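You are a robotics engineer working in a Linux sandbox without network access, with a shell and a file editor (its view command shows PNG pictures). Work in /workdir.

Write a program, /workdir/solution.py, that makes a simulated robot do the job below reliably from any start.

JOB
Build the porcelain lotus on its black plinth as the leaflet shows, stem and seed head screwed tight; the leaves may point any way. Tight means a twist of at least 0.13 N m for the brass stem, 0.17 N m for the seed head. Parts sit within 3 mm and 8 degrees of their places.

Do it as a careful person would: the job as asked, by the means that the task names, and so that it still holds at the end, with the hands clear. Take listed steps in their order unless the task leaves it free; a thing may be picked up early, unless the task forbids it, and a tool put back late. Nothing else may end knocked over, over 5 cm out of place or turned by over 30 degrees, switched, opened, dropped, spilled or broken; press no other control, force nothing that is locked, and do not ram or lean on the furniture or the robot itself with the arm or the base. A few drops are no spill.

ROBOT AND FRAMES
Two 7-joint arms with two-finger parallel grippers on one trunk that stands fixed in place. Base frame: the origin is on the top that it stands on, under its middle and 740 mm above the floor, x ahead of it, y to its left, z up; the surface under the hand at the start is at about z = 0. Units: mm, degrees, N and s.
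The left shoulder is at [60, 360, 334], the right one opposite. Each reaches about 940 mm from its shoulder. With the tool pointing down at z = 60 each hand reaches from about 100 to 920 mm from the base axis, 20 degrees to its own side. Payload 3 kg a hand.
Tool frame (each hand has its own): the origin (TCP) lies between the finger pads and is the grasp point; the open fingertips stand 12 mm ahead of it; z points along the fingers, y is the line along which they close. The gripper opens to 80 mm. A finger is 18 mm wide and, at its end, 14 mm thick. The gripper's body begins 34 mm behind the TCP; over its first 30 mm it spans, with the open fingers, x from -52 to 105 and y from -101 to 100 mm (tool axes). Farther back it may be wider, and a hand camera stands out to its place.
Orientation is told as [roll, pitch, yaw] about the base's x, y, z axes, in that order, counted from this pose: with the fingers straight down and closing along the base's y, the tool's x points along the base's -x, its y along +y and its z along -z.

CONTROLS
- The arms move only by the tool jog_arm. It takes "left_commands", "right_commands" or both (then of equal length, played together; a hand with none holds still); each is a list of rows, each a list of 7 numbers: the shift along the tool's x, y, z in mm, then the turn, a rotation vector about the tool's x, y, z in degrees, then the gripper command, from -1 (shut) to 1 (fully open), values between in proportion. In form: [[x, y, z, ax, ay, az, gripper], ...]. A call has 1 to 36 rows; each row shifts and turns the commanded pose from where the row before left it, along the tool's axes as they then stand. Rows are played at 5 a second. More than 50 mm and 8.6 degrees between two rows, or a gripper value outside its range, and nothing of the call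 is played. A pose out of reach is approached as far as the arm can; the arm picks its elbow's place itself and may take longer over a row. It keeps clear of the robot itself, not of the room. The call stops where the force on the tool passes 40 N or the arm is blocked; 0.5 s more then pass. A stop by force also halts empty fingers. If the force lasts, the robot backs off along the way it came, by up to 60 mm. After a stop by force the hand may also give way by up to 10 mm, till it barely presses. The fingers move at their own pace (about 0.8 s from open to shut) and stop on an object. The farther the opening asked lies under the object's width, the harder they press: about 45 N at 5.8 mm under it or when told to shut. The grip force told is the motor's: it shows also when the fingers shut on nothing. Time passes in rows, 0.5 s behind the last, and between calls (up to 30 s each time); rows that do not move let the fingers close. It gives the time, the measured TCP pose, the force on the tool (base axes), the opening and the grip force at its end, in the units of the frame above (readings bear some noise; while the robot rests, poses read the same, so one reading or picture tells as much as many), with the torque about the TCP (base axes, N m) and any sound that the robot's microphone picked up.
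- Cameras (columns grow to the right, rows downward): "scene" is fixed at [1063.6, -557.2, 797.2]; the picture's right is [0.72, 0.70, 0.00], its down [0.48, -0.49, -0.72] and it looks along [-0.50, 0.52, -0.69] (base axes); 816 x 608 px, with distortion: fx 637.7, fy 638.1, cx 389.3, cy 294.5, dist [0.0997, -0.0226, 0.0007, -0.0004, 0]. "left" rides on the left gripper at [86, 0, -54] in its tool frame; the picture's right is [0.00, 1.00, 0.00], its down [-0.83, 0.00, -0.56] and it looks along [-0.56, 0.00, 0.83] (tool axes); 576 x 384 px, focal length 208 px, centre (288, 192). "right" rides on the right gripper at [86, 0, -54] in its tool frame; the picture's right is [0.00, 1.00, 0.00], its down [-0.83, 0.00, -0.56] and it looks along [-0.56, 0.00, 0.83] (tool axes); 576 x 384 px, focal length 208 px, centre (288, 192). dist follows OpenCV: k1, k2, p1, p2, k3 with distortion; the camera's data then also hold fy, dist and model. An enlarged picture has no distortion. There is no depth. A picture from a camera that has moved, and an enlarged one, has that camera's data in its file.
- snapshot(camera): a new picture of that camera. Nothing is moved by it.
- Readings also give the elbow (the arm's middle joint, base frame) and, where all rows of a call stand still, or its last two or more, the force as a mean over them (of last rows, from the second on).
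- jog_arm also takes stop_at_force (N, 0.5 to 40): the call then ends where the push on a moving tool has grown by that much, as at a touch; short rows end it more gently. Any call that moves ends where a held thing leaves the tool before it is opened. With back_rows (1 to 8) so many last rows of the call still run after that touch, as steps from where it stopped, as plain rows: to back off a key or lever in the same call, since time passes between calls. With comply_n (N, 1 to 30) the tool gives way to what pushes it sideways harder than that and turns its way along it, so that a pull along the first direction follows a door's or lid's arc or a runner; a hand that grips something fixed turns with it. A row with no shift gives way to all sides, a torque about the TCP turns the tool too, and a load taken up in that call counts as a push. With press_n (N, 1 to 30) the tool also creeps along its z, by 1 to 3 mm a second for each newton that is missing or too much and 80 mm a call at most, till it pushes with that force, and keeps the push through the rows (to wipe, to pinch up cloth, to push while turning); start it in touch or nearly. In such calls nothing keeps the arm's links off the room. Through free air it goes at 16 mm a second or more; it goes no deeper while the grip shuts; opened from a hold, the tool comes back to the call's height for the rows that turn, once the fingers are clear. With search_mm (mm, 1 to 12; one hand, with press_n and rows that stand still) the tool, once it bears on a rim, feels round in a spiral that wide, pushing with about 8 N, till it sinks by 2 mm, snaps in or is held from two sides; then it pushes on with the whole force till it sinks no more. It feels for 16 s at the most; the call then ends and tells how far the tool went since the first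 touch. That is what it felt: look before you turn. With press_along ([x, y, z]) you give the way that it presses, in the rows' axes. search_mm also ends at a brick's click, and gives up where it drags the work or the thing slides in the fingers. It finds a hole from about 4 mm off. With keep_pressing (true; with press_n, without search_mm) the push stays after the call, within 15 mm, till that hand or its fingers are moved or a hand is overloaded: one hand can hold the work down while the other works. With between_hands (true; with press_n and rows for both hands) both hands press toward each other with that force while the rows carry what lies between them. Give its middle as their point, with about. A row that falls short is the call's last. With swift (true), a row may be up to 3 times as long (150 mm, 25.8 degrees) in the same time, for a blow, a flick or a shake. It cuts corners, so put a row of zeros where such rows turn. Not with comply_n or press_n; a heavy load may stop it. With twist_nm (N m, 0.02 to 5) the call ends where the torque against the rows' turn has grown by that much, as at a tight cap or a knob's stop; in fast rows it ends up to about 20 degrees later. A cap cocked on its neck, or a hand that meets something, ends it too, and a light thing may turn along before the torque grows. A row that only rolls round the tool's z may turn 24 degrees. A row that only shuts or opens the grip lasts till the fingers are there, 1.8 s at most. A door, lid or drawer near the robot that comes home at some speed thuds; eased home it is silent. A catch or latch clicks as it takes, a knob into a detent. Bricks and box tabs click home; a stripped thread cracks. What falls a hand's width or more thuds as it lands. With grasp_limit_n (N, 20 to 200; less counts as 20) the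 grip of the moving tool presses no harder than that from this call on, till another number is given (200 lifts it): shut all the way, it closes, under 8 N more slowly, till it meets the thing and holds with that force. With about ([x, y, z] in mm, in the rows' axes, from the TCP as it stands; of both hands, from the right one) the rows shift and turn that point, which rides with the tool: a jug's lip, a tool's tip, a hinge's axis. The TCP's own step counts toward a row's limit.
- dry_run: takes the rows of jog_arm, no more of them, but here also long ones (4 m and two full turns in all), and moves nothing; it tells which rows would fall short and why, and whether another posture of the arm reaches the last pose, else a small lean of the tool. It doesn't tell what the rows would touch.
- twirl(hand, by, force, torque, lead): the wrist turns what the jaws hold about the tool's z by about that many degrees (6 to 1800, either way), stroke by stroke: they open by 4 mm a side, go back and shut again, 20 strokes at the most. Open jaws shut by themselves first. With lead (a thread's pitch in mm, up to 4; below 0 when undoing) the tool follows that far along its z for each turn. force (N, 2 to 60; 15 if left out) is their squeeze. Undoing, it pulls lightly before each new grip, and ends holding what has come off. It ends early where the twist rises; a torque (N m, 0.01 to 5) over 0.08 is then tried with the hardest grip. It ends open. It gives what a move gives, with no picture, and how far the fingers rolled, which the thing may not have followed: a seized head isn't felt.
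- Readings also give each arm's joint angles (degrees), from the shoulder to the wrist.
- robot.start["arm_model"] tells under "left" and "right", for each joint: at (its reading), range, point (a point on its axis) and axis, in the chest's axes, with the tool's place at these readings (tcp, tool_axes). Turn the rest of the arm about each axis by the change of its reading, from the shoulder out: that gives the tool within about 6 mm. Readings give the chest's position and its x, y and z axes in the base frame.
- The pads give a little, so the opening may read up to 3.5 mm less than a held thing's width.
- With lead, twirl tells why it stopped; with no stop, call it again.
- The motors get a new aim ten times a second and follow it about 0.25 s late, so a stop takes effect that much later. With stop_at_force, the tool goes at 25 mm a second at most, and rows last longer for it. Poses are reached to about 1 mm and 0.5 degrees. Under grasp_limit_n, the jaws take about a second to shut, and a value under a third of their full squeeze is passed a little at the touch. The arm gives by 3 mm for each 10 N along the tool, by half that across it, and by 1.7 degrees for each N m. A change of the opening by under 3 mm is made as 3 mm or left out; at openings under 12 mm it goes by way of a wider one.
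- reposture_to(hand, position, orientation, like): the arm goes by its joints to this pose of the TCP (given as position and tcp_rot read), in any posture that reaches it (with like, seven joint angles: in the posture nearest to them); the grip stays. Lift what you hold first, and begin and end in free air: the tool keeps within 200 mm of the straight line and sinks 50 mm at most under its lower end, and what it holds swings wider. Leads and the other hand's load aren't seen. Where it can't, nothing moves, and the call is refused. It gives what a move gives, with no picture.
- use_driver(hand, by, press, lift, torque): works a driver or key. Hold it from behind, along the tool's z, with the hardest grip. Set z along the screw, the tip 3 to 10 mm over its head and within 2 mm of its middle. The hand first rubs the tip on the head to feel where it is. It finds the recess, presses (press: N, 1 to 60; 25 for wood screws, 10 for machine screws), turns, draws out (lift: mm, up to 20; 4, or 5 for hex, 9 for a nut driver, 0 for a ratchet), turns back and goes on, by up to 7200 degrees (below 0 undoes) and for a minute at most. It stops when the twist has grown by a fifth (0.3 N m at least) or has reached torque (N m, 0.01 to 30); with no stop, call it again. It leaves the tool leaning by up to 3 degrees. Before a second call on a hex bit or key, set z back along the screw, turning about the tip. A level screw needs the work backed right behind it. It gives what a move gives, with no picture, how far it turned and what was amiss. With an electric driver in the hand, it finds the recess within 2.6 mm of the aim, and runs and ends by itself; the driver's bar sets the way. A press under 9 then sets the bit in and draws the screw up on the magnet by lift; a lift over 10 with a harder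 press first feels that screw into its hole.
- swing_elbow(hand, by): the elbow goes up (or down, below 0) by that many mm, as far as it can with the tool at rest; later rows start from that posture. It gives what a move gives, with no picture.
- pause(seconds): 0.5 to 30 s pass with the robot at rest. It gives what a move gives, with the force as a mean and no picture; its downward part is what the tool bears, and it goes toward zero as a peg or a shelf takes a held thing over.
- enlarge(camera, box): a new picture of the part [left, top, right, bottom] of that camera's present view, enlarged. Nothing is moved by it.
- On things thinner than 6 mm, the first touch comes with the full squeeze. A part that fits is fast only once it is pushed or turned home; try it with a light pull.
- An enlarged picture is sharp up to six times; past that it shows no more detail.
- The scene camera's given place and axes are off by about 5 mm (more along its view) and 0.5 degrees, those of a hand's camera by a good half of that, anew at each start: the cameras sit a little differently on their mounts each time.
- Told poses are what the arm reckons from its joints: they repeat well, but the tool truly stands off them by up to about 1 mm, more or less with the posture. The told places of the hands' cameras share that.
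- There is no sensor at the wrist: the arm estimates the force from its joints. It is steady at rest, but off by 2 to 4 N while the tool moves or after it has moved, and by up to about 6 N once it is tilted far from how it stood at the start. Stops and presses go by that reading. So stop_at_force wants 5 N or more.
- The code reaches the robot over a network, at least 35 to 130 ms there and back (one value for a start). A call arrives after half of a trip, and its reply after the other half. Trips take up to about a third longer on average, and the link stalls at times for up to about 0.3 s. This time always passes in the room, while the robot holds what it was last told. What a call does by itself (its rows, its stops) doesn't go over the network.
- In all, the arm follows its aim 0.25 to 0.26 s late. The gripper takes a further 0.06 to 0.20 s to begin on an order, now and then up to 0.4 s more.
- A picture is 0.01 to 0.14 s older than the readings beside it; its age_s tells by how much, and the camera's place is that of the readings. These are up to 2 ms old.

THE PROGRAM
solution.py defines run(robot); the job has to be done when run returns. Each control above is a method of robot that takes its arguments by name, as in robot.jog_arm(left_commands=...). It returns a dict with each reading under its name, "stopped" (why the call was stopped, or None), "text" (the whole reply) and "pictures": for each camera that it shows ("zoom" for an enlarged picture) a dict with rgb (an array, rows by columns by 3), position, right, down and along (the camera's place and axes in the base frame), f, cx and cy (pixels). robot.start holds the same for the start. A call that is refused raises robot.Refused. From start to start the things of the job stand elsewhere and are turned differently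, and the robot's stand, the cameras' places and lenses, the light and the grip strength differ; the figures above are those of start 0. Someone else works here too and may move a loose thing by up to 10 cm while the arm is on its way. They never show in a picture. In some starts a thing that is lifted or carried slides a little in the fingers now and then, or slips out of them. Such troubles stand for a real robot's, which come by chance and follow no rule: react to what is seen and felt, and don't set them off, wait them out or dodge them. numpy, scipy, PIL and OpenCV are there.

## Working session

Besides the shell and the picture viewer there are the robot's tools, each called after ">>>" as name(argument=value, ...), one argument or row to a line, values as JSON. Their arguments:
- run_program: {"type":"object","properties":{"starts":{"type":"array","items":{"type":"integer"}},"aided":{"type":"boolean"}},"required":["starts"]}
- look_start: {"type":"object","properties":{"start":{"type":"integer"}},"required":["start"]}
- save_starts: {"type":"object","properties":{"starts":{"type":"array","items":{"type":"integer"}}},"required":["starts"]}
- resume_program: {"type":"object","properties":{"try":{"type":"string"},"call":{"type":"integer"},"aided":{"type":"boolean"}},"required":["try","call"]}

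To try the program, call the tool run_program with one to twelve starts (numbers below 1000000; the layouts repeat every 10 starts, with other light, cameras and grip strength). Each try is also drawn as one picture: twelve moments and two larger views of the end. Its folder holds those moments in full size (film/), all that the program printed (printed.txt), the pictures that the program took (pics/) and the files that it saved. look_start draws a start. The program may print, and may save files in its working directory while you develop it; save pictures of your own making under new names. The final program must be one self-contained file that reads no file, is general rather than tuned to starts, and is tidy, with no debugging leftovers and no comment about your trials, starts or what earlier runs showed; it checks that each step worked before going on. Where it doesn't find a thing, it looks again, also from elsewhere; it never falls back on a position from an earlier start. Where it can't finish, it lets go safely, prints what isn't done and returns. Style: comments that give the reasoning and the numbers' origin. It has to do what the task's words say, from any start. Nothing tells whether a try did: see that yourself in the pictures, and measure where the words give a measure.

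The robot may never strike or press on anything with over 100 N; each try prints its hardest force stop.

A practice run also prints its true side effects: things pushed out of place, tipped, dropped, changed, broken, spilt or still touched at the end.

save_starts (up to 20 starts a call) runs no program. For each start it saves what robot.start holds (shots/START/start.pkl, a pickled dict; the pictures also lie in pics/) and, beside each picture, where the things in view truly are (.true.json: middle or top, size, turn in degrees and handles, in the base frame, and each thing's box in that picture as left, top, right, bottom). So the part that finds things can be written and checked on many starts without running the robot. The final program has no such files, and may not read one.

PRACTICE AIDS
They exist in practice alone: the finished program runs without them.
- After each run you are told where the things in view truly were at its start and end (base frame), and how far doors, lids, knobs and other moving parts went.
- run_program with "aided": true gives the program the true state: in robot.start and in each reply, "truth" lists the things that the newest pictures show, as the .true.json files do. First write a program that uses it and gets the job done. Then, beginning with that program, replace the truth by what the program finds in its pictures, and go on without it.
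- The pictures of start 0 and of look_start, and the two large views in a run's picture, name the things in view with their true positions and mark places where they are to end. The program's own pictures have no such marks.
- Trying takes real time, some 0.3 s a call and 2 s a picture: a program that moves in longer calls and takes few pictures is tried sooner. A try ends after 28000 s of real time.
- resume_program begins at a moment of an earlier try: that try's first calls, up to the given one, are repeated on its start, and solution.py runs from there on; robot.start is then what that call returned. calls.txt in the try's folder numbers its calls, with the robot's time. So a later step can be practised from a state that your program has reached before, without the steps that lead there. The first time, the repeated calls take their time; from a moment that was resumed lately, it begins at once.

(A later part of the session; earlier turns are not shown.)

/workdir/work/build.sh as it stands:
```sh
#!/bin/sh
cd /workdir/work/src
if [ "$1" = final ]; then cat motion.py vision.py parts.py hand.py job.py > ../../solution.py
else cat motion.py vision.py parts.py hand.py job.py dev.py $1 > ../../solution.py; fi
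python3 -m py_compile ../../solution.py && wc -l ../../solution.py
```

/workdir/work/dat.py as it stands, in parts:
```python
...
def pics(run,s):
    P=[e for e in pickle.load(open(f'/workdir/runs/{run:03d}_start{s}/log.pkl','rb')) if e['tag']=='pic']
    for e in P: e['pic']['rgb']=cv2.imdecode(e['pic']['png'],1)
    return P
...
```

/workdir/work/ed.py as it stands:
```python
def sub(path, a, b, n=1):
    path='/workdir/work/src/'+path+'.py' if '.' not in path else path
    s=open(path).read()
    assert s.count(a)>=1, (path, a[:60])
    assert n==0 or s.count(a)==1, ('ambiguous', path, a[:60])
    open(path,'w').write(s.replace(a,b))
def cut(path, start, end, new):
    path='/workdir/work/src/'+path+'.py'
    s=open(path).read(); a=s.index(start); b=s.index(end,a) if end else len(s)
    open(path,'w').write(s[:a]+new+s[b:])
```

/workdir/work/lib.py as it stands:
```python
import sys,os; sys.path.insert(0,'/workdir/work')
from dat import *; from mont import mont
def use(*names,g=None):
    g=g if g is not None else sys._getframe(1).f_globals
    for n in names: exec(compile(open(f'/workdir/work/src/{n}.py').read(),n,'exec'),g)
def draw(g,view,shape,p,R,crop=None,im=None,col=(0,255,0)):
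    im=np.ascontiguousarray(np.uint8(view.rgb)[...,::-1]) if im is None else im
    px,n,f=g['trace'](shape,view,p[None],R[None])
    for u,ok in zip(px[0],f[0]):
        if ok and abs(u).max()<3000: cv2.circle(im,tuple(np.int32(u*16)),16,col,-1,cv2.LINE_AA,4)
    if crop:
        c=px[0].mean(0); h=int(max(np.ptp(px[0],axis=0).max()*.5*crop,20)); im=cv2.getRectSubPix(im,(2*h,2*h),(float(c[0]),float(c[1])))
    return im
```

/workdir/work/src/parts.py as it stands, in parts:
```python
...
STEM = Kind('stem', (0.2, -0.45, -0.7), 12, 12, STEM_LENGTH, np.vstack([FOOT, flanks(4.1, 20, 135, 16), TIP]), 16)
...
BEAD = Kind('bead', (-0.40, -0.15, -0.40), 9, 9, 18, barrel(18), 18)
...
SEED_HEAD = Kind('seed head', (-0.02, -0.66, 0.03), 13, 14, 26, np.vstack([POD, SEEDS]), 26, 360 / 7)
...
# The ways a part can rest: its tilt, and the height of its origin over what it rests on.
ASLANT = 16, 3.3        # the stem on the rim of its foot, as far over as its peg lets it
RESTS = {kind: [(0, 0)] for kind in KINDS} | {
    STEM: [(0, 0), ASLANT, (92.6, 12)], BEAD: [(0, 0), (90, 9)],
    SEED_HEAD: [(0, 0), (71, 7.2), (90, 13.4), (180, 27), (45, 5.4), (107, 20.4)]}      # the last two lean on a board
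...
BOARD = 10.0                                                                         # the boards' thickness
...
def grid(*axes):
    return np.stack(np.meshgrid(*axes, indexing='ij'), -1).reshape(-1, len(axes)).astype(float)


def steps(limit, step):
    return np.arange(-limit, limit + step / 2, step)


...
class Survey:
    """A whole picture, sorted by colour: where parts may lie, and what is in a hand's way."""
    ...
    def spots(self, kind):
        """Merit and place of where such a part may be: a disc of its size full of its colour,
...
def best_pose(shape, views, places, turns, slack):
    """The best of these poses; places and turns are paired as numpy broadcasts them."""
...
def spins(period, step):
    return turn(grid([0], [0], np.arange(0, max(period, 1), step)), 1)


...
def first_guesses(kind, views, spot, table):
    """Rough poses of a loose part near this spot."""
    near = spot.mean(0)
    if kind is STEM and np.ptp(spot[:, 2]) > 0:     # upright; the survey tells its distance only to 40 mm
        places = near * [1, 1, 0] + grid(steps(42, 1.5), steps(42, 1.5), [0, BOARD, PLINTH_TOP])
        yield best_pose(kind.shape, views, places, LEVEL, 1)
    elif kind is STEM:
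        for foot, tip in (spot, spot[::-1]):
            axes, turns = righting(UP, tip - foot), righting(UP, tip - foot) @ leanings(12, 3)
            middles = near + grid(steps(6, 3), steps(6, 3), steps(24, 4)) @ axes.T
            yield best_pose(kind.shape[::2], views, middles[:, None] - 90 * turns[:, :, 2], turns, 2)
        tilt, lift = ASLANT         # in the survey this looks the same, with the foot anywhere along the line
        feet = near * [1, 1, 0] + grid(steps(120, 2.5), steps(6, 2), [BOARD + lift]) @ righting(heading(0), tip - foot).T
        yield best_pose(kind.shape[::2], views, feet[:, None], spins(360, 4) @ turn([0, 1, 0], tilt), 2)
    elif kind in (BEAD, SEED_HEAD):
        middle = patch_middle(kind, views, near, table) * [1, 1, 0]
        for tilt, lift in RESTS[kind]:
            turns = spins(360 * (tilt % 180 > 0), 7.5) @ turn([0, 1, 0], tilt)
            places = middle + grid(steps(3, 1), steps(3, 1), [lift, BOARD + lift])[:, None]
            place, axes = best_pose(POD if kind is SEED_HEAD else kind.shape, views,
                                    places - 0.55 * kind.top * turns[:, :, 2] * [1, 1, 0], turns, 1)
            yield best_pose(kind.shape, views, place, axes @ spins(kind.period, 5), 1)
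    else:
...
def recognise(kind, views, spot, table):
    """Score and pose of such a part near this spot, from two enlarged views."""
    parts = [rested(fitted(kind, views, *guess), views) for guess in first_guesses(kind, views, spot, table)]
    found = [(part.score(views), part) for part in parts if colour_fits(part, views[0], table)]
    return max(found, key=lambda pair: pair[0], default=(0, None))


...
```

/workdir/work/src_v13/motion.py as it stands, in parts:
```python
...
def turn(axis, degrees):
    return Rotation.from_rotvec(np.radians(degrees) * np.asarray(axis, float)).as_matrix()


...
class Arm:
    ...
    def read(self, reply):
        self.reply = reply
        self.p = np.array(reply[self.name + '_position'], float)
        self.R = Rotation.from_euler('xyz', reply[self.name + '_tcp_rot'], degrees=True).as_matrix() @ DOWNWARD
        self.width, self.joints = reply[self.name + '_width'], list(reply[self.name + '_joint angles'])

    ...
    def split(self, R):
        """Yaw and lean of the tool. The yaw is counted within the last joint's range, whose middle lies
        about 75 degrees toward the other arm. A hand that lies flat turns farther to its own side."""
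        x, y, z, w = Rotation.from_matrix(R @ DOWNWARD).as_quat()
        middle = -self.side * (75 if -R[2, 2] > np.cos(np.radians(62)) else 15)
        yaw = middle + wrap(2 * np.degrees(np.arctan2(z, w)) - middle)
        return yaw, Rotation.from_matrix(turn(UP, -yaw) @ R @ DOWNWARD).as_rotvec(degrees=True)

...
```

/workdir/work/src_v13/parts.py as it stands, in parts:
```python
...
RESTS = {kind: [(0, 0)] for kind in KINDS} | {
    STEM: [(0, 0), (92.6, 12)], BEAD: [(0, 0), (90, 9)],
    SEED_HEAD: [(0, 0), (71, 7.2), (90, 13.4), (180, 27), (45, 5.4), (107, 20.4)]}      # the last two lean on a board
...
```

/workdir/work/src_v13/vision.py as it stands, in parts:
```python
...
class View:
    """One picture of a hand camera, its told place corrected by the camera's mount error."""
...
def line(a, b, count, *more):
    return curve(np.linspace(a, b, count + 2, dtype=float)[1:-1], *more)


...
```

```bash
cd /workdir/work; for f in ../runs/040_*/log.txt; do echo $f; grep -E "TIPPED|SETB|Error|RESULT|FAILED|recognise|picked|passed|grasp" $f | cut -c1-210 | tail -n +2 | head -14; done
```

```text
../runs/040_start8000/log.txt
[  28.0] TIPPED 10 TRUE [425.0, -227.0, 100.0] yaw 177.0 tilt 15
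[  36.1]   #12 recognise stem at [ 410.   -171.98   12.  ] 0.44 stem [ 403.67 -233.61   12.95] ax [13.92  4.61 55.39] yaw 16.1 TRUE [425.0, -227.0, 100.0] yaw 177.0 tilt 15
[  36.1]   grasp right [ 441.32 -221.12  162.79] -10 [-7.04 13.05 -0.  ] out [0. 0. 0.]
[  52.5]     picked stem [  0.58  -0.04 155.31] ax [ -0.14   0.01 -57.3 ] yaw 15.3 w 7.8 30.2
[ 208.8] RESULT TRUE [470.0, -11.0, 121.0] yaw -148.0 tilt 0 TRUE [470.0, -11.0, 21.0] yaw 90.0 tilt 0
../runs/040_start8001/log.txt
[  24.2] TIPPED 55 TRUE [406.0, -206.0, 100.0] yaw 179.0 tilt 15
[  32.8]   #12 recognise stem at [ 386.   -184.02   12.  ] 0.44 stem [ 396.25 -226.23   15.32] ax [ 6.09 13.29 55.4 ] yaw 64.0 TRUE [406.0, -206.0, 100.0] yaw 179.0 tilt 15
[  32.8]   grasp right [ 412.74 -190.28  165.19] 0 [-13.44   6.16   0.  ] out [0. 0. 0.]
[  49.6]     picked stem [ -0.25  -0.88 154.31] ax [  0.08   0.33 -57.29] yaw -143.8 w 7.9 28.1
[ 201.5] RESULT TRUE [470.0, -10.0, 121.0] yaw -159.0 tilt 0 TRUE [470.0, -10.0, 21.0] yaw 90.0 tilt 0
../runs/040_start8002/log.txt
[  24.4] TIPPED 100 TRUE [385.0, -155.0, 100.0] yaw -176.0 tilt 16
[  33.4]   #12 recognise stem at [ 362.   -113.33   90.  ] 0.00 None TRUE [385.0, -155.0, 100.0] yaw -176.0 tilt 16
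[  38.4]   #14 recognise stem at [ 396.   -171.33   90.  ] 0.00 None TRUE [385.0, -155.0, 100.0] yaw -176.0 tilt 16
[  43.5]   #16 recognise stem at [322.   -53.33  12.  ] 0.00 None TRUE [385.0, -155.0, 100.0] yaw -176.0 tilt 16
[  52.6]   #18 recognise stem at [288.     0.67  12.  ] 0.00 None TRUE [385.0, -155.0, 100.0] yaw -176.0 tilt 16
[  62.9]   #20 recognise stem at [708.    40.34  12.  ] 0.00 None TRUE [385.0, -155.0, 100.0] yaw -176.0 tilt 16
[  81.7]   #24 recognise stem at [ 378.   -106.93   90.  ] 0.00 None TRUE [385.0, -155.0, 100.0] yaw -176.0 tilt 16
[  86.7]   #26 recognise stem at [ 390.   -184.93   90.  ] 0.00 None TRUE [385.0, -155.0, 100.0] yaw -176.0 tilt 16
[  92.2]   #28 recognise stem at [372.   -40.93  12.  ] 0.00 None TRUE [385.0, -155.0, 100.0] yaw -176.0 tilt 16
[ 100.1]   #30 recognise stem at [360.    23.07  12.  ] 0.00 None TRUE [385.0, -155.0, 100.0] yaw -176.0 tilt 16
[ 110.2]   #32 recognise stem at [402.   274.75  90.  ] 0.00 None TRUE [385.0, -155.0, 100.0] yaw -176.0 tilt 16
[ 124.2]   #36 recognise stem at [ 710.   -229.03   12.  ] 0.00 None TRUE [385.0, -155.0, 100.0] yaw -176.0 tilt 16
[ 134.0]   #38 recognise stem at [718.    95.74  12.  ] 0.00 None TRUE [385.0, -155.0, 100.0] yaw -176.0 tilt 16
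[ 142.3]   #40 recognise stem at [718.   255.74  12.  ] 0.00 None TRUE [385.0, -155.0, 100.0] yaw -176.0 tilt 16
../runs/040_start8003/log.txt
[  25.5] TIPPED 145 TRUE [374.0, -218.0, 100.0] yaw -177.0 tilt 15
[  33.5]   #12 recognise stem at [ 354.   -201.86   90.  ] 0.00 None TRUE [374.0, -218.0, 100.0] yaw -177.0 tilt 15
[  40.3]   #14 recognise stem at [534.   332.78  90.  ] 0.00 None TRUE [374.0, -218.0, 100.0] yaw -177.0 tilt 15
[  46.8]   #16 recognise stem at [ 400.   -241.86   90.  ] 0.00 None TRUE [374.0, -218.0, 100.0] yaw -177.0 tilt 15
[  51.3]   #18 recognise stem at [ 300.   -157.86   12.  ] 0.00 None TRUE [374.0, -218.0, 100.0] yaw -177.0 tilt 15
[  58.3]   #20 recognise stem at [ 252.   -119.86   12.  ] 0.00 None TRUE [374.0, -218.0, 100.0] yaw -177.0 tilt 15
[  75.8]   #24 recognise stem at [ 358.   -176.12   12.  ] 0.56 stem [ 396.1  -231.15   13.3 ] ax [-13.69   7.87  55.08] yaw 148.0 TRUE [374.0, -218.0, 100.0] yaw -177.0 tilt 15
[  75.8]   grasp right [ 359.06 -209.86  162.3 ] 10 [-10.26 -12.28   0.  ] out [0. 0. 0.]
[  93.6]     picked stem [  0.45   0.27 155.27] ax [ -0.16  -0.1  -57.3 ] yaw -158.1 w 7.8 27.0
[ 253.3] RESULT TRUE [470.0, -10.0, 121.0] yaw -166.0 tilt 0 TRUE [470.0, -10.0, 21.0] yaw 90.0 tilt 0
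../runs/040_start8004/log.txt
[  28.6] TIPPED 190 TRUE [371.0, -239.0, 100.0] yaw -180.0 tilt 15
[  37.3]   #12 recognise stem at [ 314.   -209.67   12.  ] 0.00 None TRUE [371.0, -239.0, 100.0] yaw -180.0 tilt 15
[  45.5]   #14 recognise stem at [ 376.   -223.67   12.  ] 0.39 stem [ 393.38 -229.98   13.3 ] ax [-14.61  -6.    55.08] yaw -158.4 TRUE [371.0, -239.0, 100.0] yaw -180.0 tilt 15
[  45.5]   grasp right [ 353.86 -246.21  162.3 ] -26 [13.19 29.56 -0.  ] out [0. 0. 0.]
[  53.0] SETBACK in line_up the stem is no longer where it was
[  75.2]   #22 recognise stem at [ 312. -210.   12.] 0.36 stem [ 393.66 -229.91   13.3 ] ax [-14.6   -6.01  55.08] yaw -155.5 TRUE [371.0, -239.0, 100.0] yaw -180.0 tilt 15
[  75.2]   grasp right [ 354.15 -246.17  162.3 ] 2 [ 6.22 25.05  0.  ] out [0. 0. 0.]
[  83.9] SETBACK in line_up the stem is no longer where it was
[ 104.1]   #30 recognise stem at [ 336.   -214.49   12.  ] 0.38 stem [ 393.96 -229.97   13.3 ] ax [-14.64  -5.92  55.08] yaw -156.3 TRUE [371.0, -239.0, 100.0] yaw -180.0 tilt 15
[ 104.1]   grasp right [ 354.35 -245.98  162.3 ] -54 [17.02 36.69 -0.  ] out [0. 0. 0.]
[ 120.8]     picked stem [-99.99   0.91 118.76] ax [ 36.9   -0.33 -43.83] yaw -97.6 w 7.8 21.6
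[ 284.5] RESULT TRUE [470.0, -10.0, 121.0] yaw -129.0 tilt 0 TRUE [470.0, -10.0, 21.0] yaw 90.0 tilt 0
../runs/040_start8005/log.txt
[  23.6] TIPPED 235 TRUE [383.0, -254.0, 100.0] yaw 180.0 tilt 15
[  31.6]   #12 recognise stem at [ 314.  -241.2   12. ] 0.42 stem [ 392.75 -233.65   13.3 ] ax [ -6.12 -14.56  55.08] yaw -108.3 TRUE [383.0, -254.0, 100.0] yaw 180.0 tilt 15
[  31.6]   grasp right [ 376.19 -273.04  162.3 ] 10 [13.45 -8.67  0.  ] out [0. 0. 0.]
[  47.8]     picked stem [  1.2   -0.22 155.24] ax [ -0.35   0.08 -57.29] yaw -144.7 w 8.0 38.3
[ 207.0] RESULT TRUE [470.0, -10.0, 121.0] yaw -167.0 tilt 0 TRUE [470.0, -10.0, 21.0] yaw 89.0 tilt 0
../runs/040_start8006/log.txt
[  22.5] TIPPED 280 TRUE [404.0, -205.0, 100.0] yaw -176.0 tilt 15
[  30.8]   #12 recognise stem at [ 392.   -188.62   90.  ] 0.26 stem [ 396.13 -186.72   10.  ] ax [ 0.  -0.  57.3] yaw 0.0 TRUE [404.0, -205.0, 100.0] yaw -176.0 tilt 15
[  44.8]   #16 recognise stem at [396.   279.67  90.  ] 0.00 None TRUE [404.0, -205.0, 100.0] yaw -176.0 tilt 15
[  52.8]   #18 recognise stem at [ 396.   -193.31   90.  ] 0.00 None TRUE [404.0, -205.0, 100.0] yaw -176.0 tilt 15
[  57.5]   #20 recognise stem at [ 456.   -129.31   12.  ] 0.43 stem [ 394.56 -182.79   13.3 ] ax [  6.59 -14.35  55.08] yaw -64.2 TRUE [404.0, -205.0, 100.0] yaw -176.0 tilt 15
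[  57.5]   grasp right [ 412.39 -221.61  162.3 ] -10 [13.16  9.1  -0.  ] out [0. 0. 0.]
[  74.4]     picked stem [  0.36  -0.37 154.81] ax [ -0.23   0.14 -57.3 ] yaw -117.0 w 8.1 39.1
[ 108.2]    jog hold_plinth left stopped in row 5 (left hand): the force on the tool passed i [] [] [471.4, 68.0, 43.0] [1.1, -2.2, -1.4] 68.0
[ 240.8] RESULT TRUE [470.0, 40.0, 121.0] yaw -144.0 tilt 0 TRUE [470.0, 40.0, 21.0] yaw 90.0 tilt 0
../runs/040_start8007/log.txt
[  26.8] TIPPED 325 TRUE [419.0, -241.0, 100.0] yaw -179.0 tilt 15
[  34.8]   #12 recognise stem at [ 404.   -238.31   90.  ] 0.00 None TRUE [419.0, -241.0, 100.0] yaw -179.0 tilt 15
[  48.0]   #16 recognise stem at [ 416.   -221.22   12.  ] 0.52 stem [ 397.46 -231.17   13.3 ] ax [14.32 -6.67 55.08] yaw -24.8 TRUE [419.0, -241.0, 100.0] yaw -179.0 tilt 15
[  48.0]   grasp right [ 436.19 -249.2   162.3 ] -10 [ 4.13 15.46 -0.  ] out [0. 0. 0.]
[  63.5]     picked stem [  0.19   0.04 155.03] ax [ -0.05  -0.01 -57.3 ] yaw 19.1 w 7.8 32.5
[ 222.2] RESULT TRUE [470.0, -12.0, 121.0] yaw -155.0 tilt 0 TRUE [470.0, -12.0, 21.0] yaw 84.0 tilt 0
```

```bash
cd /workdir/work; python3 - <<'E'
from ed import *
sub('parts','STEM: [(0, 0), ASLANT, (92.6, 12)]','STEM: [(0, 0), (92.6, 12)]')
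cut('parts','ASLANT = 16','RESTS = {kind','')
cut('parts','        tilt, lift = ASLANT','    elif kind in (BEAD, SEED_HEAD):','')
sub('parts','''    near = spot.mean(0)
    if kind is STEM and np.ptp''','''    near = spot.mean(0)
    if kind is STEM:
        # On the rim of its foot, its peg holds it at about 15 degrees. The survey then takes it
        # for upright or for lying, and the foot may be anywhere along that line.
        along = np.unique((near + np.outer(steps(0.7, 0.175), spot[1] - spot[0])) * [1, 1, 0], axis=0)
        feet = along[:, None] + grid(steps(15, 3), steps(15, 3), [BOARD + 3])
        yield best_pose(kind.shape[::2], views, feet.reshape(-1, 1, 3), spins(360, 4) @ turn([0, 1, 0], 15.5), 2)
    if kind is STEM and np.ptp''')
E
cat dat.py | head -30; cat > st_lean2.py <<'E'
from lib import *
import re,time
from multiprocessing import Pool
use('motion','vision','parts')
np.set_printoptions(suppress=True,precision=1,linewidth=200)
def one(s):
    out=[]; P={p['n']:p for p in pics(40,s)}; T=open(f'../runs/040_start{s}/log.txt').read()
    for n,at in re.findall(r'#(\d+) recognise stem at \[(.*?)\]',T)[:4]:
        n=int(n); at=np.array(at.split(),float); h=P[n]['hand']
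        sv=[p for k,p in P.items() if k<n and p['hand']==h and p['ctx'].endswith('survey')][-1]
        S=Survey(View(sv['pic'],sv['mount'])); spot=min((sp for m,sp in S.spots(STEM)),key=lambda sp:np.linalg.norm(sp.mean(0)-at))
        views=[View(P[k]['pic'],P[k]['mount']) for k in (n-1,n)]; t=time.time()
        sc,part=recognise(STEM,views,spot,S.table); tr=[t for t in P[n]['truth'] if 'brass' in t['name']]
        out.append(f"{s} #{n} {at} {sc:.2f} {part and (part.at(90.5),round(float(part.tilt),1))} true {tr and (tr[0]['centre'],tr[0]['tilt'])} {time.time()-t:.1f}s")
    return '\n'.join(out)
with Pool(4) as p: print('\n'.join(p.map(one,range(8000,8008))))
E
python3 st_lean2.py 2>&1 | tail -32
```

```text
import pickle,cv2,numpy as np,glob
def load(run,s):
    L=pickle.load(open(f'/workdir/runs/{run:03d}_start{s}/log.pkl','rb'))
    for e in L:
        if 'pic' in e: e['pic']['rgb']=cv2.imdecode(e['pic']['png'],1)
    return L
def bgr(e,txt=None):
    im=np.ascontiguousarray(e['pic']['rgb'][...,::-1])
    if txt is not None: cv2.putText(im,txt,(4,18),0,.6,(0,255,255),1)
    return im
def pics(run,s):
    P=[e for e in pickle.load(open(f'/workdir/runs/{run:03d}_start{s}/log.pkl','rb')) if e['tag']=='pic']
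    for e in P: e['pic']['rgb']=cv2.imdecode(e['pic']['png'],1)
    return P
def jogs(run,s): return [e for e in pickle.load(open(f'/workdir/runs/{run:03d}_start{s}/log.pkl','rb')) if e['tag']=='jog']
8000 #6 [ 404.  -238.7   90. ] 0.62 (array([ 399.8, -234.7,  100.5]), 0.0) true ([400.0, -236.0, 101.0], 0) 2.9s
8000 #12 [ 410. -172.   12.] 0.44 (array([ 425.7, -226.3,  100.6]), 14.8) true ([425.0, -227.0, 100.0], 15) 13.2s
8001 #6 [ 388. -222.   90.] 0.64 (array([ 395.2, -229.5,  100.5]), 0.0) true ([395.0, -230.0, 101.0], 0) 1.9s
8001 #12 [ 386. -184.   12.] 0.44 (array([ 406. , -205.4,  102.2]), 14.7) true ([406.0, -206.0, 100.0], 15) 13.3s
8002 #6 [ 398.  -183.6   90. ] 0.62 (array([ 394.9, -178.6,  100.5]), 0.0) true ([395.0, -180.0, 101.0], 0) 1.6s
8002 #12 [ 362.  -113.3   90. ] 0.00 None true ([385.0, -155.0, 100.0], 16) 1.6s
8002 #14 [ 396.  -171.3   90. ] 0.00 None true ([385.0, -155.0, 100.0], 16) 2.3s
8002 #16 [322.  -53.3  12. ] 0.00 None true ([385.0, -155.0, 100.0], 16) 13.5s
8003 #6 [ 392.  -229.7   90. ] 0.63 (array([ 394.9, -230.6,  100.5]), 0.0) true ([395.0, -230.0, 101.0], 0) 2.9s
8003 #12 [ 354.  -201.9   90. ] 0.00 None true ([374.0, -218.0, 100.0], 15) 2.7s
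8003 #14 [534.  332.8  90. ] 0.00 None true ([374.0, -218.0, 100.0], 15) 1.2s
8003 #16 [ 400.  -241.9   90. ] 0.58 (array([ 373.9, -218.2,  100.5]), 15.8) true ([374.0, -218.0, 100.0], 15) 1.3s
8004 #6 [ 398.  -231.2   90. ] 0.64 (array([ 395. , -230.1,  100.5]), 0.0) true ([395.0, -230.0, 101.0], 0) 1.7s
8004 #12 [ 314.  -209.7   12. ] 0.51 (array([ 371.7, -239.4,  100.5]), 15.2) true ([371.0, -239.0, 100.0], 15) 6.4s
8004 #14 [ 376.  -223.7   12. ] 0.56 (array([ 371.2, -238.5,  100.7]), 14.9) true ([371.0, -239.0, 100.0], 15) 9.1s
8004 #22 [ 312. -210.   12.] 0.54 (array([ 371.5, -238.2,  100.4]), 14.9) true ([371.0, -239.0, 100.0], 15) 6.8s
8005 #6 [ 398.  -233.8   90. ] 0.67 (array([ 394.7, -231.1,  100.5]), 0.0) true ([395.0, -230.0, 101.0], 0) 2.8s
8005 #12 [ 314.  -241.2   12. ] 0.60 (array([ 383.4, -255.5,  101.2]), 15.0) true ([383.0, -254.0, 100.0], 15) 10.3s
8006 #6 [ 390.  -171.1   90. ] 0.65 (array([ 395.2, -180.3,  100.5]), 0.0) true ([395.0, -180.0, 101.0], 0) 3.4s
8006 #12 [ 392.  -188.6   90. ] 0.66 (array([ 404.4, -204.5,  102.6]), 15.2) true ([404.0, -205.0, 100.0], 15) 3.8s
8006 #16 [396.  279.7  90. ] 0.00 None true ([404.0, -205.0, 100.0], 15) 2.5s
8006 #18 [ 396.  -193.3   90. ] 0.62 (array([ 404.8, -204.4,  100.9]), 15.1) true ([404.0, -205.0, 100.0], 15) 1.8s
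8007 #6 [ 398.  -232.3   90. ] 0.65 (array([ 395.1, -230.3,  100.5]), 0.0) true ([395.0, -230.0, 101.0], 0) 2.9s
8007 #12 [ 404.  -238.3   90. ] 0.65 (array([ 419.7, -241.5,  101.5]), 15.2) true ([419.0, -241.0, 100.0], 15) 2.1s
8007 #16 [ 416.  -221.2   12. ] 0.65 (array([ 419.5, -240.8,  101.3]), 15.1) true ([419.0, -241.0, 100.0], 15) 5.9s
```

```bash
cd /workdir/work; ls; ./build.sh final; awk 'length>122' ../solution.py | head; wc ../solution.py; diff ../solution.py final_v13.py
```

```text
a.png
b.png
base0.py
bowl.pkl
build.sh
c.png
cal.pkl
cal_plinth.pkl
chk.py
col.pkl
dat.py
e1.py
e10.py
e11.py
e12.py
e13.py
e14.py
e15.py
e16.py
e17.py
e18.py
e19.py
e2.py
e20.py
e21.py
e22.py
e23.py
e3.py
e4.py
e5.py
e6.py
e7.py
e8.py
e9.py
ed.py
f_new.txt
final_v12.py
final_v13.py
final_v9.py
g_new.txt
g_old.txt
hand.pkl
hand019.pkl
insp019.pkl
jl.py
jl2.py
kin.py
leaf.png
lib.py
low.npy
ly.pkl
m0.png
m1.png
mk_hand.py
mk_insp.py
mont.py
s_new.txt
s_old.txt
show.py
showp.py
side.py
src
src_t
src_v1
src_v10
src_v11
src_v12
src_v13
src_v2
src_v3
src_v4
src_v5
src_v6
src_v7
src_v8
src_v9
st_bowl.py
st_drop.py
st_elbow.py
st_force.py
st_hand.py
st_lean.py
st_lean2.py
st_peck.py
st_q.py
st_r.py
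st_sab.py
st_slide.py
st_slip.py
st_w2.py
st_walk.py
st_yaw.py
t_age.py
t_asl.py
t_bd.py
t_bead.py
t_cal.py
t_cal2.py
t_cf.py
t_col.py
t_edge.py
t_find.py
t_fold.py
t_grasp.py
t_h2.py
t_h3.py
t_h4.py
t_h5.py
t_h6.py
t_h7.py
t_h8.py
t_h9.py
t_hand.py
t_head.py
t_head2.py
t_insp.py
t_la.py
t_lab.py
t_lay.py
t_leant.py
t_lf.py
t_lf2.py
t_low.py
t_low2.py
t_low3.py
t_low4.py
t_ly.py
t_pad.py
t_pl.py
t_pl2.py
t_sag.py
t_sc.py
t_set.py
t_set2.py
t_sh.py
t_shape.py
t_small.py
t_st.py
t_stem2.py
t_sv.py
t_tight.py
t_tip.py
t_two.py
t_w.py
w2.txt
1586 ../../solution.py
 1586 11404 86635 ../solution.py
622,627d621
<     if kind is STEM:
<         # On the rim of its foot, its peg holds it at about 15 degrees. The survey then takes it
<         # for upright or for lying, and the foot may be anywhere along that line.
<         along = np.unique((near + np.outer(steps(0.7, 0.175), spot[1] - spot[0])) * [1, 1, 0], axis=0)
<         feet = along[:, None] + grid(steps(15, 3), steps(15, 3), [BOARD + 3])
<         yield best_pose(kind.shape[::2], views, feet.reshape(-1, 1, 3), spins(360, 4) @ turn([0, 1, 0], 15.5), 2)
```

```bash
cd /workdir/work; cp ../solution.py final_v14.py; cp -r src src_v14; python -c "import ast,sys; ast.parse(open('../solution.py').read()); print('ok')"; sed -n 1,420p ../solution.py
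```

```text
ok
"""Builds the porcelain lotus on its plinth, with the two hand cameras as its only eyes.

Each part goes through the same steps: it is found by its colour in a survey of the table, its
outline is fitted in two enlarged views, the hand on its side picks it up, looks how it sits in the
fingers and threads it on, and a view from the side tells whether it reached its seat. The stem and
the seed head are then screwed down while the other hand holds the plinth. Whatever goes wrong on
the way is a Setback: the hands are cleared, and the part is looked for anew.

Lengths are in mm and angles in degrees; places and axes are in the base frame unless stated.
"""
import time
from dataclasses import dataclass
from itertools import product

import numpy as np
import cv2
from scipy.spatial.transform import Rotation

UP = np.array([0.0, 0.0, 1.0])
DOWNWARD = np.diag([-1.0, 1.0, -1.0])       # the tool's axes at roll = pitch = yaw = 0


def turn(axis, degrees):
    return Rotation.from_rotvec(np.radians(degrees) * np.asarray(axis, float)).as_matrix()


def heading(degrees):
    """The level unit vector at this angle from the base's x."""
    return np.array([np.cos(np.radians(degrees)), np.sin(np.radians(degrees)), 0.0])


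def wrap(angle, period=360.0):
    return (angle + period / 2) % period - period / 2


def righting(a, b):
    """The least rotation that turns direction a into direction b."""
    axis = np.cross(a, b)
    return turn(axis / (np.linalg.norm(axis) + 1e-12), np.degrees(np.arctan2(np.linalg.norm(axis), a @ b)))


def attitude(yaw, pitch=0.0):
    """Tool axes. With pitch > 0 the hand comes in from heading(yaw), camera on top."""
    return turn(UP, yaw) @ turn([0, 1, 0], pitch) @ DOWNWARD


class Arm:
    """Turns poses in the base frame into the rows that the robot takes, and keeps its last readings."""

    def __init__(self, robot, name):
        self.robot, self.name = robot, name
        self.side = 1 if name == 'left' else -1
        self.shoulder = np.array([60, 360 * self.side, 334])
        self.opening = 80.0
        self.read(robot.start)
        self.easy_joints = self.joints

    def read(self, reply):
        self.reply = reply
        self.p = np.array(reply[self.name + '_position'], float)
        self.R = Rotation.from_euler('xyz', reply[self.name + '_tcp_rot'], degrees=True).as_matrix() @ DOWNWARD
        self.width, self.joints = reply[self.name + '_width'], list(reply[self.name + '_joint angles'])

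    def wrists(self, places, R):
        """The wrist's centre lies 207 mm behind the TCP and 88 mm from the tool's axis, toward the shoulder."""
        behind = places - 207 * R[:, 2]
        across = (self.shoulder - behind) @ R[:, :2] @ R[:, :2].T
        return behind + 88 * across / np.linalg.norm(across, axis=-1, keepdims=True)

    def commands(self, rows):
        """Adds the gripper command, which runs from -1 to 1 over the 80 mm of opening."""
        return {self.name + '_commands': [[float(v) for v in (*row, self.opening / 40 - 1)] for row in rows]}

    def play(self, rows, **options):
        """Plays rows of shift and turn; tells whether all of them ran."""
        for i in range(0, len(rows), 36):
            self.read(self.robot.jog_arm(**self.commands(rows[i:i + 36]), **options))
            if self.reply['stopped']:
                return False
        return True

    def split(self, R):
        """Yaw and lean of the tool. The yaw is counted within the last joint's range, whose middle lies
        about 75 degrees toward the other arm. A hand that lies flat turns farther to its own side."""
        x, y, z, w = Rotation.from_matrix(R @ DOWNWARD).as_quat()
        middle = -self.side * (75 if -R[2, 2] > np.cos(np.radians(62)) else 15)
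        yaw = middle + wrap(2 * np.degrees(np.arctan2(z, w)) - middle)
        return yaw, Rotation.from_matrix(turn(UP, -yaw) @ R @ DOWNWARD).as_rotvec(degrees=True)

    def rows(self, poses, step, swing):
        """Straight lines through the poses (position, axes), at most `step` mm and `swing` degrees a row."""
        rows, p, R = [], self.p, self.R
        for goal_p, goal_R in poses:
            start, (yaw0, lean0), (yaw1, lean1) = p, self.split(R), self.split(goal_R)
            veer = abs(np.cross(lean0, lean1)[2]) * np.pi / 360     # a lean that changes its way adds to the yaw
            angle = np.hypot(abs(yaw1 - yaw0) + veer, np.linalg.norm(lean1 - lean0))
            count = int(max(np.linalg.norm(goal_p - start) / step, angle / swing)) + 1
            for f in np.arange(1, count + 1) / count:
                next_p = start + f * (goal_p - start)
                next_R = turn(UP, yaw0 + f * (yaw1 - yaw0)) @ turn(lean0 + f * (lean1 - lean0), 1) @ DOWNWARD
                rows.append([*(R.T @ (next_p - p)), *Rotation.from_matrix(R.T @ next_R).as_rotvec(degrees=True)])
                p, R = next_p, next_R
        return rows

    def go(self, *poses, step=45.0, **options):
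        """A row may be 50 mm and 8.6 degrees at most."""
        return self.play(self.rows(poses, step, 8), **options)

    def reaches(self, *poses):
        return 'every row is in reach' in self.robot.dry_run(**self.commands(self.rows(poses, 120, 24)))['text']

    def settle(self, p, R):
        """A long move ends about 1 mm off; short ones take most of that away."""
        for _ in range(3):
            if not self.go((p, R)):
                return False
            if np.linalg.norm(self.p - p) < 0.45:
                break
        return True

    def grip(self, opening, **options):
        self.opening = float(np.clip(opening, 0, 80))
        self.play([[0] * 6], **options)

    def roll(self, degrees, advance=0.0):
        """Turns about the tool's z (clockwise from above) while advancing along it; 24 degrees a row at most."""
        count = int(abs(degrees) / 23.5) + 1
        return self.play([[0, 0, advance / count, 0, 0, degrees / count]] * count)


# ---------------------------------------------------------------- pictures and edge fitting

class View:
    """One picture of a hand camera, its told place corrected by the camera's mount error."""

    def __init__(self, picture, mount):
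        axes = np.column_stack([picture['right'], picture['down'], picture['along']])
        self.eye = np.array(picture['position'], float) + axes @ mount[:3]
        self.axes = axes @ turn(mount[3:], 1)
        self.f, self.centre = picture['f'], np.array([picture['cx'], picture['cy']]) - 0.5
        self.rgb = np.float32(picture['rgb'])
        self.even = cv2.GaussianBlur(self.rgb, (0, 0), 1.0) / (np.median(self.rgb) + 30)
        self.fields = {}

    def project(self, points):
        q = (points - self.eye) @ self.axes
        return self.centre + self.f * q[..., :2] / np.maximum(q[..., 2:], 1.0)

    def onto(self, pixels, z):
        """Where the rays through these pixels meet the height z."""
        flat = (np.asarray(pixels, float) - self.centre) / self.f
        rays = flat @ self.axes[:, :2].T + self.axes[:, 2]
        return self.eye + rays * (np.asarray(z, float) - self.eye[2])[..., None] / rays[..., 2:]

    def pixels_per_mm(self, point):
        return self.f / max((point - self.eye) @ self.axes[:, 2], 1.0)

    def inside(self, pixels):
        return np.all((pixels > 1) & (pixels < np.array(self.rgb.shape[1::-1]) - 2), axis=-1)

    def sample(self, image, pixels):
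        flat = np.float32(pixels).reshape(-1, pixels.shape[-2], 2)
        values = cv2.remap(image, flat, None, cv2.INTER_LINEAR, borderMode=cv2.BORDER_REPLICATE)
        return values.reshape(pixels.shape[:-1] + image.shape[2:])

    def edge_field(self, blur):
        """Products of the colour gradient (xx, xy, yy), scaled so that a step reads the same
        at any blur."""
        if blur not in self.fields:
            soft = cv2.GaussianBlur(self.even, (0, 0), blur)
            gx, gy = (cv2.Sobel(soft, cv2.CV_32F, *d) * np.hypot(blur, 1.5) / 3.2 for d in ((1, 0), (0, 1)))
            self.fields[blur] = np.dstack([(a * b).sum(2) for a, b in ((gx, gx), (gx, gy), (gy, gy))])
        return self.fields[blur]


# A shape is an array with one row for each edge point: place, tangent, the normals of the two
# faces that meet there, and a radius. A row with a radius lies on the part's axis and stands
# for the outline of a cylinder, which depends on where it is seen from.

def curve(points, face_a=0.0, face_b=0.0, radius=0.0):
    rows = np.zeros((len(points), 13))
    tangents = np.gradient(points, axis=0)
    rows[:, :3], rows[:, 3:6] = points, tangents / np.linalg.norm(tangents, axis=1, keepdims=True)
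    rows[:, 6:9], rows[:, 9:12], rows[:, 12] = face_a, face_b, radius
    return rows


def line(a, b, count, *more):
    return curve(np.linspace(a, b, count + 2, dtype=float)[1:-1], *more)


def circle(radius, z, cap=1, side=0, count=24, x=0.0, y=0.0):
    """A rim, seen if its cap (facing up, or down for -1) or its side is."""
    angles = np.arange(-1, count + 1) * 2 * np.pi / count
    out = np.column_stack([np.cos(angles), np.sin(angles), 0 * angles])
    return curve(out * radius + [x, y, z], cap * UP, side * out + cap * UP * (side == 0))[1:-1]


def flanks(radius, low, high, count):
    return np.vstack([line(low * UP, high * UP, count, 0, 0, r) for r in (radius, -radius)])


def trace(shape, view, places, turns):
    """Pixels, unit normals and visibility of the shape's points, for many poses at once."""
    sight = np.einsum('nji,nj->ni', turns, view.eye - places)[:, None] - shape[:, :3]
    across = np.stack([-sight[..., 1], sight[..., 0], 0 * sight[..., 0]], -1)
    local = shape[:, :3] + shape[:, 12:] * across / (np.linalg.norm(across, axis=-1, keepdims=True) + 1e-9)
    points = places[:, None] + local @ turns.transpose(0, 2, 1)
    pixels = view.project(points)
    along = view.project(points + shape[:, 3:6] @ turns.transpose(0, 2, 1)) - pixels
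    normals = along[..., ::-1] * [1, -1] / (np.linalg.norm(along, axis=-1, keepdims=True) + 1e-9)
    facing = np.maximum((sight * shape[:, 6:9]).sum(-1), (sight * shape[:, 9:12]).sum(-1)) >= 0
    return pixels, normals, facing


def scores(shape, views, places, turns, slack):
    """For each pose, the share of its edge points that have an edge within about `slack` mm."""
    total = 0.0
    for view in views:
        pixels, n, facing = trace(shape, view, places, turns)
        blur = round(max(0.6 * slack * view.pixels_per_mm(places[0]), 1.0))
        xx, xy, yy = np.moveaxis(view.sample(view.edge_field(blur), pixels), -1, 0)
        across = xx * n[..., 0] ** 2 + 2 * xy * n[..., 0] * n[..., 1] + yy * n[..., 1] ** 2
        step = np.sqrt(np.maximum(across - 2 * (xx + yy - across), 0))     # only edges that run our way
        total += (step / (step + 0.12) * facing * view.inside(pixels)).sum(1) / facing.sum(1)
    return total / len(views)


def nearest_edges(view, pixels, normals, reach):
    """Offset along each normal (pixels) to the best edge within reach, and its weight."""
    offsets = np.arange(-np.ceil(reach) - 2, np.ceil(reach) + 3)
    strips = view.sample(view.even, pixels[:, None] + offsets[:, None] * normals[:, None])
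    slope = np.linalg.norm(strips[:, 2:] - strips[:, :-2], axis=2)
    before, middle, after = slope[:, :-2], slope[:, 1:-1], slope[:, 2:]
    merit = middle * ((middle >= before) & (middle >= after)) * np.exp(-(offsets[2:-2] / reach) ** 2)
    best = np.arange(len(pixels)), merit.argmax(1)
    peak = 0.5 * (after - before)[best] / ((2 * middle - before - after)[best] + 1e-6)
    return offsets[2:-2][best[1]] + np.clip(peak, -0.5, 0.5), (merit[best] / (merit[best] + 0.08)) ** 2


def descend(traces, count, stiffness, reaches):
    """Robust Gauss-Newton fit of `count` parameters to the nearest edges. traces(x) gives, for
    rows x of parameters, (view, pixels per mm, pixels, normals, visibility) of each view."""
    x = np.zeros(count)
    for reach in reaches:
        matrix, vector = np.diag(stiffness * np.ones(count)), -stiffness * x
        for view, scale, pixels, normals, facing in traces(x + np.vstack([0 * x, 0.1 * np.eye(count)])):
            offsets, weights = nearest_edges(view, pixels[0], normals[0], max(reach * scale, 2.0))
            offsets = offsets / scale
            weights *= facing[0] * view.inside(pixels[0]) / (1 + (2.5 * offsets / reach) ** 2)
            slopes = ((pixels[1:] - pixels[0]) * normals[0]).sum(-1) / (0.1 * scale)
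            matrix, vector = matrix + (slopes * weights) @ slopes.T, vector + slopes @ (weights * offsets)
        x = x + np.linalg.solve(matrix, vector)
    return x


def refine(shape, views, place, axes, shifts, spins=(), reaches=(2, 2, 1.5, 1, 1, 0.6, 0.6)):
    """Fits a pose, letting it shift along `shifts` and turn about `spins` (base frame)."""
    shifts, spins = np.reshape(shifts, (-1, 3)), np.reshape(spins, (-1, 3))

    def poses(x):
        return place + x[:, :len(shifts)] @ shifts, turn(x[:, len(shifts):] @ spins, 1) @ axes

    def traces(x):
        return [(view, view.pixels_per_mm(place), *trace(shape, view, *poses(x))) for view in views]

    places, turns = poses(descend(traces, len(shifts) + len(spins), 1e-3, reaches)[None])
    return places[0], turns[0]


def pad_edges(opening):
    """Edges of the black finger pads (tool frame) that a hand camera sees: the tip, the two
    seams with the white finger, and the far lower edge."""
    edges = [([8.75, 2, 8.5], [8.75, 8.7, 8.5], 8), ([8.75, 9.75, 7.5], [8.75, 9.75, -7], 12),
             ([6.7, 7.45, -8], [-7.7, 7.45, -8], 10), ([-8.75, 2, -6.75], [-8.75, 6.4, -6.75], 6)]
    return np.vstack([line(*((np.array([a, b]) + [0, opening / 2, 0]) * [1, side, 1]), count)
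                      for a, b, count in edges for side in (1, -1)])


def mount_error(picture, tool_place, tool_axes, opening):
    """How far the camera truly sits from its told place (shift, turn; its own axes), from where
    its picture shows the pads. Only the roll of the turn can be told from them."""
    view, shape = View(picture, np.zeros(6)), pad_edges(opening)
    shifts = grid(steps(9, 1), steps(9, 1), steps(15, 1.5)) @ view.axes.T
    place, axes = best_pose(shape, [view], tool_place + shifts, tool_axes[None], 0.9)
    place, axes = refine(shape, [view], place, axes, np.eye(3), view.axes[:, 2], (1.5, 1, 1, 0.5, 0.5))
    back = tool_axes @ axes.T
    eye = tool_place + back @ (view.eye - place)
    error = np.r_[(eye - view.eye) @ view.axes, Rotation.from_matrix(back).as_rotvec(degrees=True) @ view.axes]
    return error, scores(shape, [view], place[None], axes[None], 0.2)[0]


# ---------------------------------------------------------------- the parts
# Sizes are in mm, measured on the parts. A part's origin is the middle of its underside, z runs
# along its bore, and x points to a petal's tip or to the leaf's blade.

def hub(height):
    """An 18 mm hub with a 9 mm bore; both edges lie 1 mm down, under their chamfers."""
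    return np.vstack([circle(4.5, height - 1), circle(9.15, height - 1, side=1)])


def barrel(height):
    """A hub that stands free, so that its whole outside shows."""
    underside = [circle(9.15, 1, cap=-1, side=1), circle(4.5, 1, cap=-1)]
    return np.vstack([hub(height), *underside, flanks(9.15, 1, height - 1, 6)])


def petals(count, radius, height, inward, downward, breadth=1.0):
    """The rim from each tip toward the next notch; it falls inward and downward as a parabola."""
    s = np.linspace(0, 1, 9)
    r, z = radius - inward[0] * s - inward[1] * s ** 2, height - downward[0] * s - downward[1] * s ** 2
    angles = [(k + way * breadth * s / 2) * 2 * np.pi / count for k in range(count) for way in (1, -1)]
    return np.vstack([curve(np.column_stack([r * np.cos(a), r * np.sin(a), z]))[1:-1] for a in angles])


def blade(middle, radius):
    stalk = [line([10, y, 7], [middle - radius, y, 7], 5) for y in (-2.5, 2.5)]
    return np.vstack([circle(radius, 11.3, count=40, x=middle), *stalk])


def block(half, height):
    """Top edges (1 mm down, as they are rounded) and foot edges of a square block."""
    return np.vstack([line(half * (heading(a) - heading(a + 90)) + z * UP,
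                           half * (heading(a) + heading(a + 90)) + z * UP, 14, cap * UP, heading(a))
                      for a in (0, 90, 180, 270) for z, cap in ((height - 1, 1), (0.5, -1))])


def threaded_end(top, length):
    """An M8 end: its flat, the taper under it, and the thread down to where it stops."""
    return np.vstack([circle(3.3, top, count=16), circle(4.0, top - 2.5, count=16),
                      flanks(4.15, top - length + 2, top - 3, 4), circle(4.2, top - length, cap=-1, side=1, count=16)])


@dataclass(eq=False)
class Kind:
    name: str
    colour: tuple       # log(red / green), log(blue / green), log(green), less those of the table
    size: float         # radius of its patch of colour, seen from above
    reach: float        # how far it extends from its axis
    top: float          # its height
    shape: np.ndarray
    height: float = 0   # what it adds to the stack
    period: float = 0   # the turn that repeats its outline; 0 if it is round

    @property
    def rim(self):
        """A ring's shape without its hub."""
        return self.shape[len(hub(0)):]


STEM_LENGTH, PLINTH_TOP, STUD_TOP = 181.0, 30.0, 41.0
FOOT = np.vstack([circle(12, 16, side=1), circle(11.7, 0.5, cap=-1, side=1), flanks(12, 0, 16, 3)])
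TIP = np.vstack([threaded_end(STEM_LENGTH, 13.5), flanks(4.1, 135, STEM_LENGTH - 13, 8)])
STUD = threaded_end(STUD_TOP, STUD_TOP - PLINTH_TOP)
POD = np.vstack([circle(13.4, 26, side=1, count=32), circle(13.2, 13, cap=-1, side=1), flanks(13.2, 13, 25, 4),
                 circle(7.6, 0, cap=-1, side=1, count=16), circle(4.2, 0, cap=-1, count=12)])
HUB_TOP = np.vstack([hub(1.3), circle(5.8, 1.3), circle(8, 1.3)])      # in the hand it shows 1.3 mm too high
SEEDS = np.vstack([circle(2.1, 26.9, count=8, x=x, y=y)
                   for x, y, _ in [0 * UP] + [7.85 * heading(k * 360 / 7) for k in range(7)]])

PLINTH = Kind('plinth', (-0.16, 0.25, -0.73), 55, 78, STUD_TOP, block(55, PLINTH_TOP), period=90)
STEM = Kind('stem', (0.2, -0.45, -0.7), 12, 12, STEM_LENGTH, np.vstack([FOOT, flanks(4.1, 20, 135, 16), TIP]), 16)
ROD = Kind('stem', STEM.colour, 12, 12, STEM_LENGTH, np.vstack([FOOT, flanks(4.1, 20, 165, 16)]), 16)
BEAD = Kind('bead', (-0.40, -0.15, -0.40), 9, 9, 18, barrel(18), 18)
LARGE_LEAF = Kind('large leaf', (-0.67, -0.04, -0.40), 38, 102, 14, np.vstack([hub(14), blade(64.3, 38.1)]), 14, 360)
SMALL_LEAF = Kind('small leaf', (-0.67, -0.04, -0.40), 27, 80, 14, np.vstack([hub(14), blade(53.2, 27.1)]), 14, 360)
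LEAF_HUB = Kind("leaf's hub", LARGE_LEAF.colour, 9, 9, 14, barrel(14), 14)
SEPALS = Kind('sepal ring', (-0.32, -0.32, -0.16), 32, 36, 12,
              np.vstack([hub(12), petals(5, 35.7, 9.5, (2.6, 2.3), (0.4, 2.3), 0.62)]), 12, 72)
WIDEST = Kind('widest ring', (-0.09, 0.20, 0.06), 56, 62, 43,
              np.vstack([hub(15), petals(8, 61.7, 42.8, (5.5, 4.1), (12.8, 9.6))]), 15, 45)
WIDE = Kind('wide ring', (0.06, 0.24, -0.12), 47, 52, 39,
            np.vstack([hub(15), petals(8, 51.9, 38.6, (4.6, 3.2), (12.2, 8.7))]), 15, 45)
NARROW = Kind('narrow ring', (0.30, 0.35, -0.56), 38, 41, 32,
              np.vstack([hub(15), petals(7, 40.8, 31.6, (3.6, 1.8), (9.3, 7.4))]), 15, 360 / 7)
SMALLEST = Kind('smallest ring', (0.62, 0.52, -1.17), 27, 29, 24,
                np.vstack([hub(15), petals(6, 28.9, 23.8, (2.5, 0.4), (6.3, 5.4))]), 15, 60)
SEED_HEAD = Kind('seed head', (-0.02, -0.66, 0.03), 13, 14, 26, np.vstack([POD, SEEDS]), 26, 360 / 7)
LEAVES, RINGS = (LARGE_LEAF, SMALL_LEAF), (WIDEST, WIDE, NARROW, SMALLEST)
BOWLS = RINGS[:3]       # wide enough for the fingers to reach the hub
KINDS = (PLINTH, STEM, BEAD, *LEAVES, SEPALS, *RINGS, SEED_HEAD)
# The ways a part can rest: its tilt, and the height of its origin over what it rests on.
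RESTS = {kind: [(0, 0)] for kind in KINDS} | {
    STEM: [(0, 0), (92.6, 12)], BEAD: [(0, 0), (90, 9)],
    SEED_HEAD: [(0, 0), (71, 7.2), (90, 13.4), (180, 27), (45, 5.4), (107, 20.4)]}      # the last two lean on a board

WOODS = [(0, 0, 0), (0.06, 0.04, -0.5), (0.08, 0.0, -1.1), (0.22, -0.14, -0.35)]    # table, board, shade, floor
PALETTE = WOODS + sorted({kind.colour for kind in KINDS})
BOARD = 10.0                                                                         # the boards' thickness
# How high a thing of each colour may stand; the thin stem is left out.
TOPS = np.float32([0, BOARD, 0, 0] + [BOARD + max(k.top * (k is not STEM) for k in KINDS if k.colour == colour)
                                      for colour in PALETTE[len(WOODS):]])
GREENS = [PALETTE.index(kind.colour) for kind in (BEAD, LARGE_LEAF, SEPALS)]


@dataclass
class Part:
    kind: Kind
    place: np.ndarray
    axes: np.ndarray

    @property
    def tilt(self):
        return np.degrees(np.arccos(np.clip(self.axes[2, 2], -1, 1)))

    @property
    def yaw(self):
        a = self.axes
        return np.degrees(np.arctan2(a[1, 0] - a[0, 1], a[0, 0] + a[1, 1]))

    @property
    def points(self):
        return self.place + self.kind.shape[:, :3] @ self.axes.T

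    def at(self, z):
        return self.place + z * self.axes[:, 2]

    def reversed(self):
        """End for end, which to a bead is all the same."""
        return Part(self.kind, self.at(self.kind.top), self.axes @ turn([1, 0, 0], 180))
```

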